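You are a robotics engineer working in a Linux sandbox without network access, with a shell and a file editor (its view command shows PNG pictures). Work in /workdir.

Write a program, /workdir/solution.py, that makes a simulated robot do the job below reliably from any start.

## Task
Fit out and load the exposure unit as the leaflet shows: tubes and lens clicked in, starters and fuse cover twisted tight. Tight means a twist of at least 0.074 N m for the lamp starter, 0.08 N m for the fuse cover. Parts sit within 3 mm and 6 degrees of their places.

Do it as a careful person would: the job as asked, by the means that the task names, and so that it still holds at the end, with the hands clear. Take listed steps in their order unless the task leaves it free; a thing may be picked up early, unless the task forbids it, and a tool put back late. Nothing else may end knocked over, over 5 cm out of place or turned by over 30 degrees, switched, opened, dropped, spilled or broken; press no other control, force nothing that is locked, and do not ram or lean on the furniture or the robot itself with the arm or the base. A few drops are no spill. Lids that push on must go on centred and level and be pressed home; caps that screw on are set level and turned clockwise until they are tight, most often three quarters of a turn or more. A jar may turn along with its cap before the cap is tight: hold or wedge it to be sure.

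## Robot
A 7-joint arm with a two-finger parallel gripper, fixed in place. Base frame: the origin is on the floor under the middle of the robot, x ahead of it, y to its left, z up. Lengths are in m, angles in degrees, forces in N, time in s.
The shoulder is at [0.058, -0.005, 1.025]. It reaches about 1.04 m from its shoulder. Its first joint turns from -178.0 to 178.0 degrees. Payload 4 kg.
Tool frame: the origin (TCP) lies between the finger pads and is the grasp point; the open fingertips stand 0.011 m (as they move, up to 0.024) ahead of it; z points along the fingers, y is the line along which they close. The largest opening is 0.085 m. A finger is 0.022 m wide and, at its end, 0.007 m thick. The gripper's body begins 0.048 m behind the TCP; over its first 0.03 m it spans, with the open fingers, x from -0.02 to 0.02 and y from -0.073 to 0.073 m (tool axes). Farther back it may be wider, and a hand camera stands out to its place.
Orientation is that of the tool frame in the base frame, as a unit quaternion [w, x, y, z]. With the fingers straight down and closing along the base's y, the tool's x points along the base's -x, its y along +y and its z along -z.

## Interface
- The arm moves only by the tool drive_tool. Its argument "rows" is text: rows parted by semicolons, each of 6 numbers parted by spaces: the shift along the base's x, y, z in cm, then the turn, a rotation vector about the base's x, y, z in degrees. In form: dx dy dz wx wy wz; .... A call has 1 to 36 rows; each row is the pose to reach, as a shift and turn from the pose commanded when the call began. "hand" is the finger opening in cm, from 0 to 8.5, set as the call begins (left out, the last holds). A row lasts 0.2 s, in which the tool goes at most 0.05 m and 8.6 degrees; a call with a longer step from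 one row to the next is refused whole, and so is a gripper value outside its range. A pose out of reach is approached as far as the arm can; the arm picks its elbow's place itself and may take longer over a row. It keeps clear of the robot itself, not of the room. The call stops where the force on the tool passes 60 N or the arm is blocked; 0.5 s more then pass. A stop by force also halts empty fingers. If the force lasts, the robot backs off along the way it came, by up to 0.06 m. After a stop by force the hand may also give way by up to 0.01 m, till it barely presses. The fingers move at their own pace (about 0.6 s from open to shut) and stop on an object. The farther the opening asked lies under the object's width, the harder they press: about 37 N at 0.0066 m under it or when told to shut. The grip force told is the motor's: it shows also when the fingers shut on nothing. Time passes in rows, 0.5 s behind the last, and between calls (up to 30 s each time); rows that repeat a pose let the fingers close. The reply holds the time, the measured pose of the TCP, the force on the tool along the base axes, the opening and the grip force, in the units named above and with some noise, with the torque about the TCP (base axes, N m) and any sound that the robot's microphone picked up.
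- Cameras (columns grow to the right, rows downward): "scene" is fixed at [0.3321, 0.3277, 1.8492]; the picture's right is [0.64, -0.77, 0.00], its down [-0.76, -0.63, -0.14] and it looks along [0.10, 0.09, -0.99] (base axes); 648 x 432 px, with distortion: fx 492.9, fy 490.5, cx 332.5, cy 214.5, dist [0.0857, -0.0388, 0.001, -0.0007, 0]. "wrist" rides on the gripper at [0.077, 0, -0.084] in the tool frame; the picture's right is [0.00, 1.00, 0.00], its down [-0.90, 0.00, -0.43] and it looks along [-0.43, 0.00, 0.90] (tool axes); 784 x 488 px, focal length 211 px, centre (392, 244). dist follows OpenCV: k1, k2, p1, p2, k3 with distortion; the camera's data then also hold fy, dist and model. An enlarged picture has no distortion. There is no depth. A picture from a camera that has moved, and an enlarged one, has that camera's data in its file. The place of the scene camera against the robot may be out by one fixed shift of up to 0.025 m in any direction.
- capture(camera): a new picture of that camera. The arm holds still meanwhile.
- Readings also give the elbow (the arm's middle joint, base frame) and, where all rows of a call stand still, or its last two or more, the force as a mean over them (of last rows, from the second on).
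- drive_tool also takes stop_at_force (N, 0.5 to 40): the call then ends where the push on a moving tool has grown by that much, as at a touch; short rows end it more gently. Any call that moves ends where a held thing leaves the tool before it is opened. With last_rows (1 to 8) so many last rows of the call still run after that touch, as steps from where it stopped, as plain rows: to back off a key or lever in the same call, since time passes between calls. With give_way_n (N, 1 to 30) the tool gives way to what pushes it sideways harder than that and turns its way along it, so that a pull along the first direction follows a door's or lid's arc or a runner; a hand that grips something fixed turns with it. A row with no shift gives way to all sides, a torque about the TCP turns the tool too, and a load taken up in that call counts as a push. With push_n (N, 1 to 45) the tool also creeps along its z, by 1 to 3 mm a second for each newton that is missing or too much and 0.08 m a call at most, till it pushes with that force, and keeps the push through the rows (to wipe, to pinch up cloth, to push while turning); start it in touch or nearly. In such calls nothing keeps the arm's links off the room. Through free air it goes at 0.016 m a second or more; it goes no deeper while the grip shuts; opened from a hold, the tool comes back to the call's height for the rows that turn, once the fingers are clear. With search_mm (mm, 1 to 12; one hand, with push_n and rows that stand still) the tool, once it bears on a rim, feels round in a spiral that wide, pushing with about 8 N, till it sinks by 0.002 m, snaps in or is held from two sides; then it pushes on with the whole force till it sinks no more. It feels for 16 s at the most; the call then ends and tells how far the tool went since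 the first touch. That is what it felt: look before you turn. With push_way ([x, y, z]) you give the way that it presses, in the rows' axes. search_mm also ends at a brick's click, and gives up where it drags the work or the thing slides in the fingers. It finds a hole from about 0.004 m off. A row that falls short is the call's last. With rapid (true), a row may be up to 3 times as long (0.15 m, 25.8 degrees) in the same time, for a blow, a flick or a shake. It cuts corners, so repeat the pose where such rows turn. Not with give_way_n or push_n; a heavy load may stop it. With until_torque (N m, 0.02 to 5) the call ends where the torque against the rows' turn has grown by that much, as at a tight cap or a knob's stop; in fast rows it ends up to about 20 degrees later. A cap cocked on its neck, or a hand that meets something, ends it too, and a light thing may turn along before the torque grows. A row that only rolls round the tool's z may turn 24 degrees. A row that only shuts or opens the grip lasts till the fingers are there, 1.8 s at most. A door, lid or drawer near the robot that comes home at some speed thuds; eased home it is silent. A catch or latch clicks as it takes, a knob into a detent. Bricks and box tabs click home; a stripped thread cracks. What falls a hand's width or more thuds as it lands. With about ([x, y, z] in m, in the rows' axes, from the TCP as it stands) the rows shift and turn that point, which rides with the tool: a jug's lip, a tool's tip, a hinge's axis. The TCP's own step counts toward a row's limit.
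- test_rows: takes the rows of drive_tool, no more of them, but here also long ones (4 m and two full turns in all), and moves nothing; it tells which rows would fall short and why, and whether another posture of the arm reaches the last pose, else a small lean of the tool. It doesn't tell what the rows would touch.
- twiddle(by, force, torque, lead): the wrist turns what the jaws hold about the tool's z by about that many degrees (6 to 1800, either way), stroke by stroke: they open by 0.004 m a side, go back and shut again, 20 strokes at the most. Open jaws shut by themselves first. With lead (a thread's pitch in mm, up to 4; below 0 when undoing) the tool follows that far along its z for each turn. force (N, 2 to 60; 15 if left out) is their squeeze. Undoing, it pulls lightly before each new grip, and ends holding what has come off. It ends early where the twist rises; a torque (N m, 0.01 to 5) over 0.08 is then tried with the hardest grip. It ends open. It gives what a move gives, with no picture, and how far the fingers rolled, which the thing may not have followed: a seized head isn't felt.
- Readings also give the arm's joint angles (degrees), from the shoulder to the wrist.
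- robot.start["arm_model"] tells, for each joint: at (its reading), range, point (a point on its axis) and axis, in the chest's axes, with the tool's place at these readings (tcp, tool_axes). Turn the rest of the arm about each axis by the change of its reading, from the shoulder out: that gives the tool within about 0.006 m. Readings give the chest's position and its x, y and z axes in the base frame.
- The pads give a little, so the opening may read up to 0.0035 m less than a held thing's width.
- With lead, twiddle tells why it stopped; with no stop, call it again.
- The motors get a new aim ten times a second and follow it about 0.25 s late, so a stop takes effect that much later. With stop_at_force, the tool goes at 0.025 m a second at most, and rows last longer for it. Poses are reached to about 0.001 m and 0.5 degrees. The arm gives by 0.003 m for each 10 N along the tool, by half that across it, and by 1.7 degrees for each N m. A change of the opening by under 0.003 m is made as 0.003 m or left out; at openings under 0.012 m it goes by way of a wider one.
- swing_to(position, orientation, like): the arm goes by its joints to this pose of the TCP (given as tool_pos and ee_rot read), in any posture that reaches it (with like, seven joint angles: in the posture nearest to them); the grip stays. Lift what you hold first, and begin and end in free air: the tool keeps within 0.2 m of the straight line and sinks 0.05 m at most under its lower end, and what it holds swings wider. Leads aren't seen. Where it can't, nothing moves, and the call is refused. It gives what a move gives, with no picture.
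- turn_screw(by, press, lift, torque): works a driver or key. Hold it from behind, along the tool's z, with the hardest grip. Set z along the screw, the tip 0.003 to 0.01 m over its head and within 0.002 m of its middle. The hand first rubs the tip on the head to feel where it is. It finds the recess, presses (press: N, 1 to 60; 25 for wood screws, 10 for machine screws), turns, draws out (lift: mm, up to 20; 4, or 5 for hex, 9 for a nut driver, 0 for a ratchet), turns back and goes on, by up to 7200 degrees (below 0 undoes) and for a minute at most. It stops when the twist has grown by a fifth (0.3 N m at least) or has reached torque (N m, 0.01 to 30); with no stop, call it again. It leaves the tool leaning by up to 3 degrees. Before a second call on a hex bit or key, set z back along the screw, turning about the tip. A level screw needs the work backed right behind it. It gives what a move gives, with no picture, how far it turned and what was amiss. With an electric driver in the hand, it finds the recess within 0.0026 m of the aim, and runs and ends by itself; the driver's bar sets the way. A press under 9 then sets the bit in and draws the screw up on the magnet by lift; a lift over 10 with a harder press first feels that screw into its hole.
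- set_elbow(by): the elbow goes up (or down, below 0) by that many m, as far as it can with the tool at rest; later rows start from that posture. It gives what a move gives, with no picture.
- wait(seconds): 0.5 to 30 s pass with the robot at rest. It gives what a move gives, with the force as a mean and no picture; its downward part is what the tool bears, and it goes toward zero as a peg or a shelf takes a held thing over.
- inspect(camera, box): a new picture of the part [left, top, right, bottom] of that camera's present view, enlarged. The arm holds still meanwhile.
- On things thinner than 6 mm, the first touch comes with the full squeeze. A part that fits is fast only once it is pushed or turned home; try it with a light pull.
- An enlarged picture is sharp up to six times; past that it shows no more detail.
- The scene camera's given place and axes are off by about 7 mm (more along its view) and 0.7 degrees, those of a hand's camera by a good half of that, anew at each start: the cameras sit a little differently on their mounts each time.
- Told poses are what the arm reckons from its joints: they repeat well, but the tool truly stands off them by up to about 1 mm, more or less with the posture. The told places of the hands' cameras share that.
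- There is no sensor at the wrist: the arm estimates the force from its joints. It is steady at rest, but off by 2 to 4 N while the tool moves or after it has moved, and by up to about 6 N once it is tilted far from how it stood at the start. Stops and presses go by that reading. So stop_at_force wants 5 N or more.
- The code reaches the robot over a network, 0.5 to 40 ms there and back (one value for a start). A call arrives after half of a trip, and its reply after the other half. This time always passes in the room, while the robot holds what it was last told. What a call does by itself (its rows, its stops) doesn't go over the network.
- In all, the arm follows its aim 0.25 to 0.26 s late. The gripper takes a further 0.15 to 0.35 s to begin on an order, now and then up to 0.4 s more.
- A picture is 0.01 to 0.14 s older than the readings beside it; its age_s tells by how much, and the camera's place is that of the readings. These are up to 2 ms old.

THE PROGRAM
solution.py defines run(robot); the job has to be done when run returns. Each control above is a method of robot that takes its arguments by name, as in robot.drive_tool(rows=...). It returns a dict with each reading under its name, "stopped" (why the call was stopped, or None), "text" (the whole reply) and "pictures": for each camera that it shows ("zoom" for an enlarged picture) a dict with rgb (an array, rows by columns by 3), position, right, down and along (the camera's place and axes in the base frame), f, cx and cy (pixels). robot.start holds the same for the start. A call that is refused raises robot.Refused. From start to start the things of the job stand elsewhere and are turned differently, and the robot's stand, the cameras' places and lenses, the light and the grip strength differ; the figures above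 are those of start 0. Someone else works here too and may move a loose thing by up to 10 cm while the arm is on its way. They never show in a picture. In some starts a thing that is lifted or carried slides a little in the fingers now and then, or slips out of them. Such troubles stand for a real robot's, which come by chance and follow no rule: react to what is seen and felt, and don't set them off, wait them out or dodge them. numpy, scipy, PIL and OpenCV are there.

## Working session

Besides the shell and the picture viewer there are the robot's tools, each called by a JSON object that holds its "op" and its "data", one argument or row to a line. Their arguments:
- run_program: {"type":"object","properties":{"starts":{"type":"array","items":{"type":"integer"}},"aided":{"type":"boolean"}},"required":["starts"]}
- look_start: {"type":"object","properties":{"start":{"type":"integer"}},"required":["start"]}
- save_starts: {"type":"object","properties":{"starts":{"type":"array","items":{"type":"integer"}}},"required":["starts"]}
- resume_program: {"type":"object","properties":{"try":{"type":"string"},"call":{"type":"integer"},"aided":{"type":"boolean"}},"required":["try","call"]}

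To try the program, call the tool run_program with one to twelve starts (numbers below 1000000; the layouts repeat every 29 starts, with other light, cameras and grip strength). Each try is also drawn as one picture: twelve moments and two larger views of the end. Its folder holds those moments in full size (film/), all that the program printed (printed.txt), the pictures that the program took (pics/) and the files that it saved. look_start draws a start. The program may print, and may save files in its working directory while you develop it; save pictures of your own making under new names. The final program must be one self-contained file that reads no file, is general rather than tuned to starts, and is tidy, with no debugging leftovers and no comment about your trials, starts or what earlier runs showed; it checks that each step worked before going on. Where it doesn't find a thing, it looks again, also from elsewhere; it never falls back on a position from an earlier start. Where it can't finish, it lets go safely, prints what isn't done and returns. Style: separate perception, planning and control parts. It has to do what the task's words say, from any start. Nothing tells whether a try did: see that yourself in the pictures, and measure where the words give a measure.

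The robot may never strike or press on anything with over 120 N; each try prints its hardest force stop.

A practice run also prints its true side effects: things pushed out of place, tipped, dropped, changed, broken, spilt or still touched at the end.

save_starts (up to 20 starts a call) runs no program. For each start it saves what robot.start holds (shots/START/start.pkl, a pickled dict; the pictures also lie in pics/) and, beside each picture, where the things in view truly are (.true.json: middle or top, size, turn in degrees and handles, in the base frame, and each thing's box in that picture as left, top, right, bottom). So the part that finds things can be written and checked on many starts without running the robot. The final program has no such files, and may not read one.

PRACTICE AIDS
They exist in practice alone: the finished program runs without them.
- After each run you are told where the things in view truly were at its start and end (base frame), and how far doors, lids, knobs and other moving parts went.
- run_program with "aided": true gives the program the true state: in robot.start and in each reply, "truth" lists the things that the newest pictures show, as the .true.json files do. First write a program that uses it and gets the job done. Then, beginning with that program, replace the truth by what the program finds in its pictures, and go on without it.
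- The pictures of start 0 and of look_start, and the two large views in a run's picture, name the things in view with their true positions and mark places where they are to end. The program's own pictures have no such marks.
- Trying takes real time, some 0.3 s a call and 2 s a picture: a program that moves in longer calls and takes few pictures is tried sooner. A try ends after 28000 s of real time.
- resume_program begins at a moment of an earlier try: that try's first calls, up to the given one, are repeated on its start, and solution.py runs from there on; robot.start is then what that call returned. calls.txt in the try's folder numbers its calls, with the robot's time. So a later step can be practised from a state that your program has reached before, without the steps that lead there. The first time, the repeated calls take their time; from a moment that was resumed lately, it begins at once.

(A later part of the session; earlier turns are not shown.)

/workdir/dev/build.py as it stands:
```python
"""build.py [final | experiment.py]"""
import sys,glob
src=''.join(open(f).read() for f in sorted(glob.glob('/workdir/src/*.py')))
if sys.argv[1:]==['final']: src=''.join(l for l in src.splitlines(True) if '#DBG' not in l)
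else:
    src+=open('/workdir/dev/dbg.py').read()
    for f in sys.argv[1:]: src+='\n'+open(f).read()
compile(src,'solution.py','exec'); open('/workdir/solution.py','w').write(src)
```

{"op": "resume_program", "data": {
  "try": "024_start15",
  "call": 200,
  "aided": true
}}

```text
start 15: the program ran to its end; ended at 504 s after 73 calls; force stops 0; side effects: none; picture: runs/027_start15/film.png
truly, at the start (base frame, m): ring weight middle [-0.003, 0.563, 0.757], turned -106.0 degrees; ring weight middle [0.068, 0.654, 0.759], turned -100.0 degrees; cartridge fuse middle [0.202, 0.413, 0.771], turned -133.0 degrees; glass top middle [0.257, 0.632, 0.768], turned -45.0 degrees; coated screen middle [0.771, 0.255, 0.765], turned -32.0 degrees; pressure pad middle [0.722, 0.045, 0.789], turned -150.0 degrees; lamp tube middle [0.305, 0.369, 0.764], turned -45.0 degrees; lamp tube middle [0.425, 0.249, 0.764], turned -45.0 degrees; lamp tube middle [0.272, 0.336, 0.764], turned -45.0 degrees; lamp tube middle [0.392, 0.215, 0.764], turned -45.0 degrees; lamp starter middle [0.68, 0.143, 0.763], turned -24.0 degrees; lamp starter middle [0.496, 0.156, 0.763], turned 26.0 degrees; lamp starter middle [0.523, 0.121, 0.763], turned -10.0 degrees; lamp starter middle [0.583, 0.17, 0.763], turned 71.0 degrees; fuse cover middle [0.156, 0.429, 0.767], turned -175.0 degrees; pilot lens middle [0.1, 0.501, 0.762], turned -148.0 degrees
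truly, at the end (base frame, m): ring weight middle [-0.003, 0.562, 0.757], turned -106.0 degrees; ring weight middle [0.067, 0.654, 0.759], turned -99.0 degrees; cartridge fuse middle [0.202, 0.413, 0.771], turned -133.0 degrees; glass top middle [0.257, 0.632, 0.768], turned -45.0 degrees; coated screen middle [0.771, 0.255, 0.765], turned -32.0 degrees; pressure pad middle [0.722, 0.045, 0.789], turned -150.0 degrees; lamp tube middle [0.414, 0.429, 0.778], turned 135.0 degrees; lamp tube middle [0.442, 0.458, 0.778], turned 135.0 degrees; lamp tube middle [0.47, 0.486, 0.778], turned 135.0 degrees; lamp tube middle [0.386, 0.401, 0.778], turned 135.0 degrees; lamp starter middle [0.681, 0.143, 0.762], turned -24.0 degrees; lamp starter middle [0.498, 0.157, 0.762], turned 24.0 degrees; lamp starter middle [0.599, 0.029, 0.762], turned 158.0 degrees; lamp starter middle [0.584, 0.173, 0.763], turned 69.0 degrees; fuse cover middle [0.156, 0.429, 0.767], turned -175.0 degrees; pilot lens middle [0.1, 0.501, 0.762], turned -148.0 degrees
fitted 4 calls 73 pics 0 cpu 1 |
```

```bash
cd /workdir; W=170 dev/L 027_start15 | grep -E "^\*" | head -60; ls; wc -l src/*.py
```

```text
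* posture reset [6.8 9.8 -1.2 85.2 0.4 84.8 -0.3]
* TARGET [-5. 60. -110. 64. -93. -100. 147.]
* now [-3.6 59.4 -105.6 62.9 -94.7 -96.7 147.1]
* posture reset [26.7 9.7 0.1 85.3 0. 84.7 0.4]
* TARGET [20. 35. -45. 70. -105. -70. 87.]
* now [21.1 35.8 -43.3 69. -105.2 -69.3 87.1]
* posture reset [27.5 9.8 -0.6 85.1 0. 84.9 0.]
* TARGET [20. 25. -5. 80. -165. -70. 87.]
* now [19.1 25. -6.2 80.3 -164.4 -69.6 86.5]
* posture reset [18.4 9.8 3.4 85.2 -0.8 84.8 0.9]
* TARGET [20. 20. -25. 100. 120. -60. -87.]
* now [21.1 20.4 -23.4 99.5 119.7 -60.4 -86.5]
* posture reset [67.2 9.9 -0.8 85.1 0.3 85. -0.2]
* TARGET [20. 45. 60. 60. 90. -50. 100.]
* now [20.5 42.9 58.4 61.2 92.6 -49.2 99.6]
* posture reset [2.8 9.9 1.9 85. -0.3 85.1 0.5]
* TARGET [0. 20. 0. 110. 100. -40. 160.]
* now [-1.9 20.1 -2.2 109.7 100.9 -39.4 159.4]
* posture reset [18.4 10. -1.2 84.9 0.1 85.1 0.2]
dev
pics
runs
shots
solution.py
src
start0
tmp
   268 src/a_geometry.py
   176 src/b_models.py
   504 src/c_perception.py
   529 src/d_planning.py
   305 src/e_control.py
   321 src/f_handling.py
  2103 total
```

```bash
cd /workdir; python dev/build.py final; wc solution.py; sed -n 1,460p solution.py
```

```text
  2075  13096 105432 solution.py
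"""Fits out and loads the UV exposure unit.

Lengths are in mm and angles in degrees; poses are 4 x 4 matrices in the robot's base frame.
The file has five parts: geometry, models, perception, planning and control.
"""
import contextlib
import copy
import re

import cv2
import numpy as np
from scipy.spatial.transform import Rotation

# =====================================================================================
# Geometry
# =====================================================================================

X, Y, Z = np.eye(3)


def shift(*vector):
    T = np.eye(4)
    T[:3, 3] = np.ravel(vector)
    return T


def spin(vector, about=(0, 0, 0)):
    """Turn by a rotation vector about a point."""
    T = np.eye(4)
    T[:3, :3] = Rotation.from_rotvec(np.radians(vector)).as_matrix()
    T[:3, 3] = about - T[:3, :3] @ about
    return T


def frame(x, y, z, origin):
    T = shift(origin)
    T[:3, :3] = Rotation.from_matrix(np.column_stack([x, y, z])).as_matrix()
    return T


def inverse(T):
    return np.linalg.inv(T)


def apply(T, points):
    return np.asarray(points) @ T[:3, :3].T + T[:3, 3]


def place(T):
    return T[:3, 3]


def dot(a, b):
    return np.einsum('...i,...i', a, b)


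def length(vectors):
    return np.sqrt(dot(vectors, vectors))


def normed(vectors):
    return vectors / np.maximum(length(vectors), 1e-9)[..., None]


def heading(vector):
    return np.degrees(np.arctan2(vector[1], vector[0]))


def angle(a, b):
    return np.degrees(np.arccos(np.clip(normed(a) @ normed(b), -1, 1)))


def wrapped(degrees, period=360):
    return (degrees + period / 2) % period - period / 2


def step_between(A, B):
    """Shift and rotation vector that lead from pose A to pose B."""
    turn = Rotation.from_matrix(B[:3, :3] @ A[:3, :3].T).as_rotvec()
    return np.r_[place(B) - place(A), np.degrees(turn)]


def stepped(T, step):
    return shift(step[:3]) @ spin(step[3:], place(T)) @ T


def aligning(a, b, about):
    """Shortest turn about a point that takes direction a to direction b."""
    return spin(normed(np.cross(a, b)) * angle(a, b), about)


def grid(*axes):
    return np.stack(np.meshgrid(*axes, indexing='ij'), -1).reshape(-1, len(axes))


def spaced(low, high, spacing):
    return np.linspace(low, high, int(np.ceil((high - low) / spacing - 1e-9)) + 1)


def ball(centre, radius):
    """Some points on a sphere."""
    return centre + radius * normed(grid(*[[-1, 0, 1]] * 3))


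def inside(region, points):
    """Whether points lie within a range of x and one of y."""
    low, high = np.transpose(region)
    return ((points[..., :2] >= low) & (points[..., :2] <= high)).all(-1)


class Solid:
    """A box or an upright cylinder, for collisions and for what hides what."""

    def __init__(self, pose, half, is_round=False):
        self.pose, self.half, self.is_round = pose, np.array(half, float), is_round

    @staticmethod
    def box(x, y, z):
        low, high = np.sort([x, y, z]).T
        return Solid(shift((low + high) / 2), (high - low) / 2)

    @staticmethod
    def post(radius, z, at=(0, 0)):
        return Solid(shift(*at, np.mean(z)), (radius, radius, (z[1] - z[0]) / 2), True)

    def moved(self, T):
        return Solid(T @ self.pose, self.half, self.is_round)

    def grown(self, margin):
        return Solid(self.pose, np.maximum(self.half + margin, 0.01), self.is_round)

    def local(self, points):
        return (points - place(self.pose)) @ self.pose[:3, :3]

    def distance(self, points):
        """Signed distance of points from the surface."""
        p = np.abs(self.local(points))
        x, y, z = p[..., 0] - self.half[0], p[..., 1] - self.half[1], p[..., 2] - self.half[2]
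        if self.is_round:
            x, y = np.hypot(p[..., 0], p[..., 1]) - self.half[0], -1e3
        outside = np.sqrt(np.maximum(x, 0) ** 2 + np.maximum(y, 0) ** 2 + np.maximum(z, 0) ** 2)
        return outside + np.minimum(np.maximum(np.maximum(x, y), z), 0)

    def shell(self, spacing):
        """Points spread over the surface."""
        if self.is_round:
            rim = spaced(0, 2 * np.pi, spacing / self.half[0])[1:]
            r, a, z = np.vstack([grid(self.half[:1], rim, spaced(-self.half[2], self.half[2], spacing)),
                                 grid(spaced(0, self.half[0], spacing)[:-1], rim[::2], self.half[2] * np.r_[-1, 1])]).T
            points = np.column_stack([r * np.cos(a), r * np.sin(a), z])
        else:
            points = grid(*(spaced(-h, h, spacing) for h in self.half))
            points = points[(np.abs(points) > self.half - 1e-6).any(1)]
        return apply(self.pose, points)


def moved(solids, T):
    return [solid.moved(T) for solid in solids]


def hidden(eye, points, solids):
    """Which of the points (one row each) have a solid between them and the eye."""
    if not (len(solids) and len(points)):
        return np.zeros(len(points), bool)
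    poses, half = np.array([s.pose for s in solids]), np.array([s.half for s in solids])
    rays, centres = points - eye, poses[:, :3, 3] - eye
    distance = length(centres)
    near_ray = centres @ normed(rays).T > np.sqrt(np.maximum(distance ** 2 - length(half) ** 2, 0))[:, None]
    which, ray = np.nonzero(near_ray | (distance < length(half))[:, None])
    start = -np.einsum('si,sij->sj', centres, poses[:, :3, :3])[which]
    way, half = np.einsum('ni,nij->nj', rays[ray], poses[which, :3, :3]) + 1e-9, half[which]
    ends = (-half - start) / way, (half - start) / way
    first, last = np.minimum(*ends).max(1), np.maximum(*ends).min(1)
    a, b = (way[:, :2] ** 2).sum(1), (way[:, :2] * start[:, :2]).sum(1)
    root = np.sqrt(np.maximum(b * b - a * ((start[:, :2] ** 2).sum(1) - half[:, 0] ** 2), 0))
    is_round = np.array([s.is_round for s in solids])[which]
    first = np.where(is_round, np.maximum(first, (-b - root) / a), first)
    last = np.where(is_round, np.minimum(last, (root - b) / a), last)
    return np.bincount(ray[(first < np.minimum(last - 1e-9, 1)) & (last > 0)], minlength=len(points)) > 0


def gap(points, solids):
    """Smallest distance between the points (last axis but one) and the solids."""
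    result = np.full(points.shape[:-2], 1e3)
    for solid in solids:
        result = np.minimum(result, solid.distance(points).min(-1))
    return result


def sweep(profile, sides=48, at=(0, 0), stretch=(0, 0), spacing=2.0):
    """Samples a surface made by sweeping a profile round the z axis.

    A profile row is (half width, z, paint of the band up to the next row); it runs up the outside.
    Four sides give a box, widened by stretch. Returns edge rows (point, tangent times length,
    the two face normals, whether it shows between two visible faces) and patches (point, normal,
    area, paint).
    """
    around = (np.arange(sides) - 0.5) * 2 * np.pi / sides
    corner = np.column_stack([np.cos(around), np.sin(around)]) / (np.cos(np.pi / 4) if sides == 4 else 1)
    rings = [np.column_stack([corner * (np.array(stretch) + row[0]) + at, np.full(sides, row[1])]) for row in profile]
    facing = np.column_stack([np.cos(around + np.pi / sides), np.sin(around + np.pi / sides)])
    normals = [normed(np.column_stack([facing * (b[1] - a[1]), np.full(sides, a[0] - b[0])]))
               for a, b in zip(profile, profile[1:])]
    edges, patches = [], []

    def add_edge(a, b, one, other, marked):
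        count = max(1, round(length(b - a) / spacing))
        edges.extend(np.r_[a + (b - a) * (k + 0.5) / count, (b - a) / count, one, other, marked] for k in range(count))

    for k, normal in enumerate(normals):
        low, high = rings[k], rings[k + 1]
        low_next, high_next = np.roll(low, -1, 0), np.roll(high, -1, 0)
        for i in range(sides):
            if k > 0:
                marked = profile[k][2] != profile[k - 1][2] or normal[i] @ normals[k - 1][i] < 0.5
                add_edge(low[i], low_next[i], normal[i], normals[k - 1][i], marked)
            for index, ring, ring_next in ((0, low, low_next), (-1, high, high_next)):
                if k == index % len(normals) and profile[index][0] > 0 and profile[index][2] != ANY:
                    add_edge(ring[i], ring_next[i], normal[i], normal[i], True)
            if abs(normal[i, 2]) < 0.9 and profile[k][2] != ANY:
                add_edge(low[i], high[i], normal[i], normal[i - 1], normal[i] @ normal[i - 1] < 0.5)
            rows = max(1, round(length(high[i] - low[i]) / spacing))
            for s in (np.arange(rows) + 0.5) / rows:
                a, b = low[i] + s * (high[i] - low[i]), low_next[i] + s * (high_next[i] - low_next[i])
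                count = max(1, round(length(b - a) / spacing))
                area = length(b - a) / count * length(high[i] - low[i]) / rows
                patches.extend(np.r_[a + (b - a) * (j + 0.5) / count, normal[i], area, profile[k][2]]
                               for j in range(count))
    return np.array(edges), np.array(patches)


class Shape:
    """How a rigid thing looks (swept surfaces) and the room that it takes (solids)."""

    def __init__(self, surfaces, solids):
        self.edges, patches = (np.vstack(rows) for rows in zip(*surfaces))
        self.solids, self.radius = solids, length(self.edges[:, :3]).max()
        self.cores = [solid.grown(-1.2) for solid in solids] if len(solids) > 1 else []
        self.levels = [(self.edges[:, :3] * self.edges[:, k:k + 3]).sum(1) for k in (6, 9)]
        patches = patches[patches[:, 7] != ANY]
        self.patches = patches[np.random.default_rng(0).choice(len(patches), 500, p=patches[:, 6] / patches[:, 6].sum())]
        self.patches[:, 6] = patches[:, 6].sum() / 500

    def squeezed(self, way, factor):
        """The shape as it looks when it is pressed together along a direction."""
        shape, S = copy.copy(self), np.eye(3) + (factor - 1) * np.outer(way, way)
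        shape.edges = np.c_[self.edges[:, :3] @ S, self.edges[:, 3:6] @ S, self.edges[:, 6:]]
        shape.patches = np.c_[self.patches[:, :3] @ S, self.patches[:, 3:]]
        shape.cores = [solid.grown(solid.half * [1, 1, 0] * (factor - 1) * 1.2) for solid in self.cores]
        return shape

    def outline(self, pose, eye):
        """Points and tangents of the edges that show from the eye."""
        eye, e = apply(inverse(pose), eye), self.edges
        one, other = (e[:, k:k + 3] @ eye > level for k, level in zip((6, 9), self.levels))
        e = e[(one != other) | (one & (e[:, 12] > 0))]
        e = e[~hidden(eye, e[:, :3], self.cores)]
        return apply(pose, e[:, :3]), e[:, 3:6] @ pose[:3, :3].T

    def skin(self, pose, eye):
        """Points, apparent areas and paints of the patches that show from the eye."""
        eye, p = apply(inverse(pose), eye), self.patches
        facing = (normed(eye - p[:, :3]) * p[:, 3:6]).sum(1)
        keep = facing > 0.15
        keep[keep] = ~hidden(eye, p[keep, :3], self.cores)
        return apply(pose, p[keep, :3]), (facing * p[:, 6])[keep], p[keep, 7].astype(int)


# =====================================================================================
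# Models. The bench frame has its origin in the middle of the lamp well, level with the board's top;
# x runs toward the control panel and y toward the leaflet.
# =====================================================================================

ANY, CREAM, GREEN, VIOLET, RED, PINK, BROWN, WOOD, DARK, IRON, METAL, WHITE, CHINA, BLUE, PLY, BAIZE = range(16)

# Each paint's log red/green, log blue/green and log brightness in white light, then their spreads.
PAINTS = np.array([[0, 0, 0, 1, 1, 2], [0.05, -0.135, 0.3, 0.035, 0.04, 0.4],
                   [-0.5, -0.41, -0.55, 0.2, 0.12, 0.45], [0.07, 0.25, 0.2, 0.05, 0.07, 0.5],
                   [1.1, -0.08, -0.4, 0.45, 0.16, 0.6], [0.8, 0.39, -0.25, 0.2, 0.13, 0.5],
                   [0.25, -0.22, -0.46, 0.05, 0.06, 0.35], [0.27, -0.43, -0.2, 0.08, 0.08, 0.5],
                   [0.02, -0.02, -0.7, 0.05, 0.07, 0.45], [-0.02, 0.05, -0.4, 0.04, 0.055, 0.45],
                   [0.05, -0.09, -0.1, 0.07, 0.11, 0.7], [0.01, -0.02, 0.35, 0.04, 0.055, 0.4],
                   [0.05, -0.1, 0.2, 0.05, 0.07, 0.45], [-0.1, 0.14, -0.6, 0.04, 0.05, 0.45],
                   [0.13, -0.22, 0, 0.035, 0.04, 0.6], [-0.11, -0.07, -0.1, 0.03, 0.035, 0.6]], np.float32)

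SOCKETS = [(181, 75), (131, 75), (181, 25), (131, 25)]
POST, STUB, HOLDER = (136, -50), (185, -75), (-153.5, -120.4)
CLIP_ROWS = [60, -60, 20, -20]
TABLE, WELL, PANEL = -12, 7, 48
BOARD_X, BOARD_Y = (-398.5, 501.5), (-210, 120)


def square_frame(outer, inner, z):
    return [Solid.box(*sides, z) for s in (-1, 1)
            for sides in [((-outer, outer), (s * inner, s * outer)), ((s * inner, s * outer), (-outer, outer))]]


def unit_shape():
    body = sweep([(104, 2.5, BLUE), (104, PANEL, BLUE), (60, PANEL, ANY)], 4, (51, 0), (51, 0), 4)
    surfaces = [[rows[(rows[:, 0] > 108) | (rows[:, 2] < 40)] for rows in body],
                sweep([(104, PANEL, ANY), (104, 52, BLUE), (101.3, 54.4, BLUE), (100, 54.4, BLUE), (98.2, 52, BLUE),
                       (98.2, PANEL, BLUE), (90, PANEL, BLUE), (90, WELL, METAL), (0, WELL, METAL)], 4, spacing=4),
                sweep([(9, PANEL, DARK), (9, 72.2, DARK), (5.25, 72.2, DARK)], 32, POST),
                sweep([(5.5, PANEL, WHITE), (5.5, 55.2, WHITE), (0, 55.2, WHITE)], 24, STUB)]
    surfaces += [sweep([(15, PANEL, DARK), (15, 56.2, DARK), (11.25, 56.2, DARK)], 32, at) for at in SOCKETS]
    solids = square_frame(104, 90, (0, PANEL)) + square_frame(104, 98, (PANEL - 4, 54.4))
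    solids += [Solid.box((100, 206), (-104, 104), (0, PANEL)), Solid.box((-95, 95), (-95, 95), (0, WELL)),
               Solid.post(9, (40, 72.2), POST), Solid.post(5.5, (40, 57), STUB)]
    solids += [Solid.post(15, (40, 56.2), at) for at in SOCKETS]
    solids += [Solid.box((side * 56, side * 77), (-73, 73), (0, 28)) for side in (-1, 1)]
    solids += [Solid.box((side * 69, side * 77), (-73, 73), (0, 36)) for side in (-1, 1)]
    return Shape(surfaces, solids)


def board_shape():
    middle, half = np.mean([BOARD_X, BOARD_Y], 1), np.ptp([BOARD_X, BOARD_Y], axis=1) / 2
    surfaces = [sweep([(100, TABLE, PLY), (100, 0, PLY), (0, 0, PLY)], 4, middle, half - 100, 10),
                sweep([(11, 0, WOOD), (11, 14, WOOD), (5.7, 14, WOOD)], 32, HOLDER)]
    solids = [Solid.box(BOARD_X, BOARD_Y, (TABLE - 5, 0)), Solid.post(11, (-5, 14), HOLDER)]
    solids += [Solid.box((x - 4.5, x + 4.5), (y + side * 8, y + side * 14), (-5, 12))
               for x in (-88, 22, 82, 192) for y in (-140, -187) for side in (-1, 1)]
    solids += [Solid.box((x - 5, x + 5), (-73, 97), (-5, 7.7)) for x in (-344, -164)]
    return Shape(surfaces, solids)


UNIT, BOARD = unit_shape(), board_shape()
TABLE_TOP = Solid.box((-600, 900), (-265, 700), (-60, TABLE))
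KEEP_OUT = [Solid(shift(65, 122, 0) @ spin(-29 * X) @ shift(0, 50, 150), (270, 50, 170)),
            Solid.box((620, 900), (-265, 700), (-60, 70))]


class Kind:
    """A sort of loose part. Its z axis points up when it is fitted; a tube's runs along the tube.

    keys: the paints that give it away. levels: the heights over the ground at which they show.
    perch: how far over the ground it rests.
    """

    def __init__(self, name, count, keys, levels, profile, sides=48, extra=(), solids=None, perch=0.0):
        self.name, self.count, self.keys, self.levels, self.perch = name, count, keys, levels, perch
        self.square = sides == 4
        self.radius, self.half = max(row[0] for row in profile), -min(row[1] for row in profile)
        self.shape = Shape([sweep(profile, sides, spacing=4 if self.half > 20 or self.square else 1.5), *extra],
                           solids or [Solid.post(self.radius, (-self.half, self.half))])


def tray(outer, inner, half, floor):
    return square_frame(outer, inner, (-half, half)) + [Solid.box((-outer, outer), (-outer, outer), (-half, floor))]


TUBE = Kind('lamp tube', 4, [VIOLET], [14],
            [(0, -67.7, METAL), (7.9, -67.7, METAL), (7.9, -55.7, VIOLET), (7.9, 55.7, METAL), (7.9, 67.7, METAL),
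             (0, 67.7, METAL)])
STARTER = Kind('lamp starter', 4, [GREEN, GREEN, CREAM], [14, 30],
               [(0, -17, CREAM), (9.5, -17, CREAM), (10.7, -15.7, CREAM), (10.7, 3.1, GREEN), (10.7, 9.9, CREAM),
                (10.7, 15.9, CREAM), (9.6, 17, CREAM), (0, 17, CREAM)])
FUSE = Kind('fuse', 1, [WHITE], [7, 22, 37],
            [(0, -19, WHITE), (4.2, -19, METAL), (5.1, -18, METAL), (5.1, -10.1, CHINA), (5.1, 10.1, METAL),
             (5.1, 18, METAL), (4.2, 19, WHITE), (0, 19, WHITE)], 32)
LENS = Kind('pilot lens', 1, [RED], [14],
            [(0, -10, RED), (10.5, -10, RED), (10.5, 2, RED), (9, 7, RED), (0, 10, RED)])
COVER = Kind('fuse cover', 1, [DARK], [20],
             [(9.7, -15, DARK), (13.9, -15, DARK), (13.9, 13, ANY), (12.1, 15, DARK), (0, 15, DARK)], 12)
GLASS = Kind('glass top', 1, [WHITE], [25],
             [(83, -8.5, ANY), (97, -8.5, WHITE), (97, 8.5, WHITE), (83, 8.5, WHITE), (83, -7, WHITE)], 4,
             [sweep([(20, -5.5, DARK), (0, -5.5, DARK)], 32)], tray(97, 83, 8.5, -5.3), perch=7.7)
SCREEN = Kind('coated screen', 1, [PINK], [2],
              [(0, -13, WOOD), (80, -13, WOOD), (80, 13, WOOD), (62, 13, WOOD), (62, -10.5, PINK), (0, -10.5, PINK)], 4,
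              solids=tray(80, 62, 13, -11))
PAD = Kind('pressure pad', 1, [BROWN], [28],
           [(0, -37, DARK), (58.7, -37, DARK), (58.7, -15.7, BROWN), (59, -9.2, BROWN), (0, -9.2, BROWN)], 4,
           [sweep([(7, -9.2, ANY), (7, -9, METAL), (7, 34.8, METAL), (0, 37.5, METAL)], 24)],
           [Solid.box((-59, 59), (-59, 59), (-37, -9.2)), Solid.post(7, (-20, 37))])
RING = Kind('ring weight', 2, [IRON], [14], [(7.85, -8, IRON), (26, -8, IRON), (26, 8, IRON), (7.85, 8, IRON)])
KINDS = [GLASS, SCREEN, PAD, TUBE, RING, STARTER, LENS, COVER, FUSE]
REVERSIBLE = (TUBE, FUSE, RING)


def resting_turns(kind, askew):
    """The ways in which a part may lie about, as turns in the bench frame; with askew, also propped on something."""
    def round_about(tilts, count, span=360):
        return [spin(Z * a) @ spin(Y * tilt) for tilt in tilts for a in np.arange(count) * span / count]

    if kind.square:
        level, slopes = [spin(Z * a) for a in range(-45, 45, 5)], (10, 20) if askew else (10,) * (kind is PAD)
        return level + [T @ spin(way * slope) for T in level[1::2] for way in (X, -X, Y, -Y) for slope in slopes]
    if kind is TUBE:
        return round_about([90], 45, 180)
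    if kind is RING:
        return [np.eye(4)] + round_about([22], 8) + round_about([90], 8, 180)
    if kind is FUSE:
        return [np.eye(4)] + round_about([90], 12, 180) + round_about([68], 12)
    return round_about([0] if kind is LENS else [0, 180], 1) + round_about([90], 24) + round_about([65, 115], 12)


def ground(points):
    """Height of the broad surface under points of the bench frame."""
    x, y = points[..., 0], points[..., 1]
    on_board = (x > BOARD_X[0]) & (x < BOARD_X[1]) & (y > BOARD_Y[0]) & (y < BOARD_Y[1])
    on_unit = (np.abs(x - 51) < 155) & (np.abs(y) < 104)
    in_well = (np.abs(x) < 90) & (np.abs(y) < 90)
    return np.where(in_well, WELL, np.where(on_unit, PANEL, np.where(on_board, 0, TABLE)))


class Thing:
    """A part, where it is believed to be and, once it is fitted, its seat."""

    def __init__(self, kind, pose, score=1.0):
        self.kind, self.pose, self.score = kind, pose, score
        self.seat, self.hard_presses = None, 0

    @property
    def solids(self):
        return moved(self.kind.shape.solids, self.pose)


def finger_lead(opening):
    """How much farther the finger tips stand out than when the hand is wide open."""
    return np.sqrt(57.5 ** 2 - (37 - (85 - opening) / 2) ** 2) - 44


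def link(a, b, half_width, half_thickness):
    """A bar in the hand's y-z plane from a to b."""
    a, b = np.r_[0, a], np.r_[0, b]
    along = normed(b - a)
    return Solid(frame(X, np.cross(along, X), along, (a + b) / 2), (half_width, half_thickness, length(b - a) / 2))


def finger_solids(opening):
    half, lead, solids = opening / 2, finger_lead(opening), []
    for s in (-1, 1):
        solids += [Solid.box((-11, 11), (s * half, s * (half + 7)), (lead - 26.5, lead + 11)),
                   link((s * (half + 9), lead + 3), (s * (half + 13), lead - 28), 7, 4),
                   link((s * (half + 10), lead - 31), (s * (half + 31), lead - 38), 13.5, 8),
                   link((s * (half + 7), lead - 40), (s * 13, -78), 19.5, 6),
                   link((s * (half + 26), lead - 38), (s * (61 - (85 - opening) * 0.1), -87 + (85 - opening) * 0.26), 13.5, 6)]
    return solids


HAND_BODY = [Solid.box((-37.5, 37.5), (-43, 43), (-150, -65)), Solid.box((-14, 14), (-68, 68), (-96, -66)),
             Solid.box((-62, -35), (-30, 30), (-145, -98)), Solid.box((35, 80), (-46, 46), (-170, -135)),
             Solid.box((62, 102), (-23, 23), (-135, -76)), Solid.post(47, (-350, -150))]


# =====================================================================================
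# Perception
# =====================================================================================

LIKELY, SURE = 0.45, 0.72


class View:
    """One picture and the camera that took it. fingers: the solids of the hand that may show in it."""

    def __init__(self, rgb, focal, centre, camera, fingers=(), tint=np.zeros(3)):
        self.rgb, self.f, self.centre = np.asarray(rgb, np.float32), focal, np.array(centre)
        self.camera, self.fingers, self.tint = camera, list(fingers), tint
        smooth = cv2.GaussianBlur(self.rgb, (0, 0), 0.8)
        level = cv2.GaussianBlur(self.rgb, (0, 0), 3) + 20
        self.slopes = [cv2.Sobel(smooth, -1, dx, 1 - dx, scale=1 / 8) / level for dx in (1, 0)]
```

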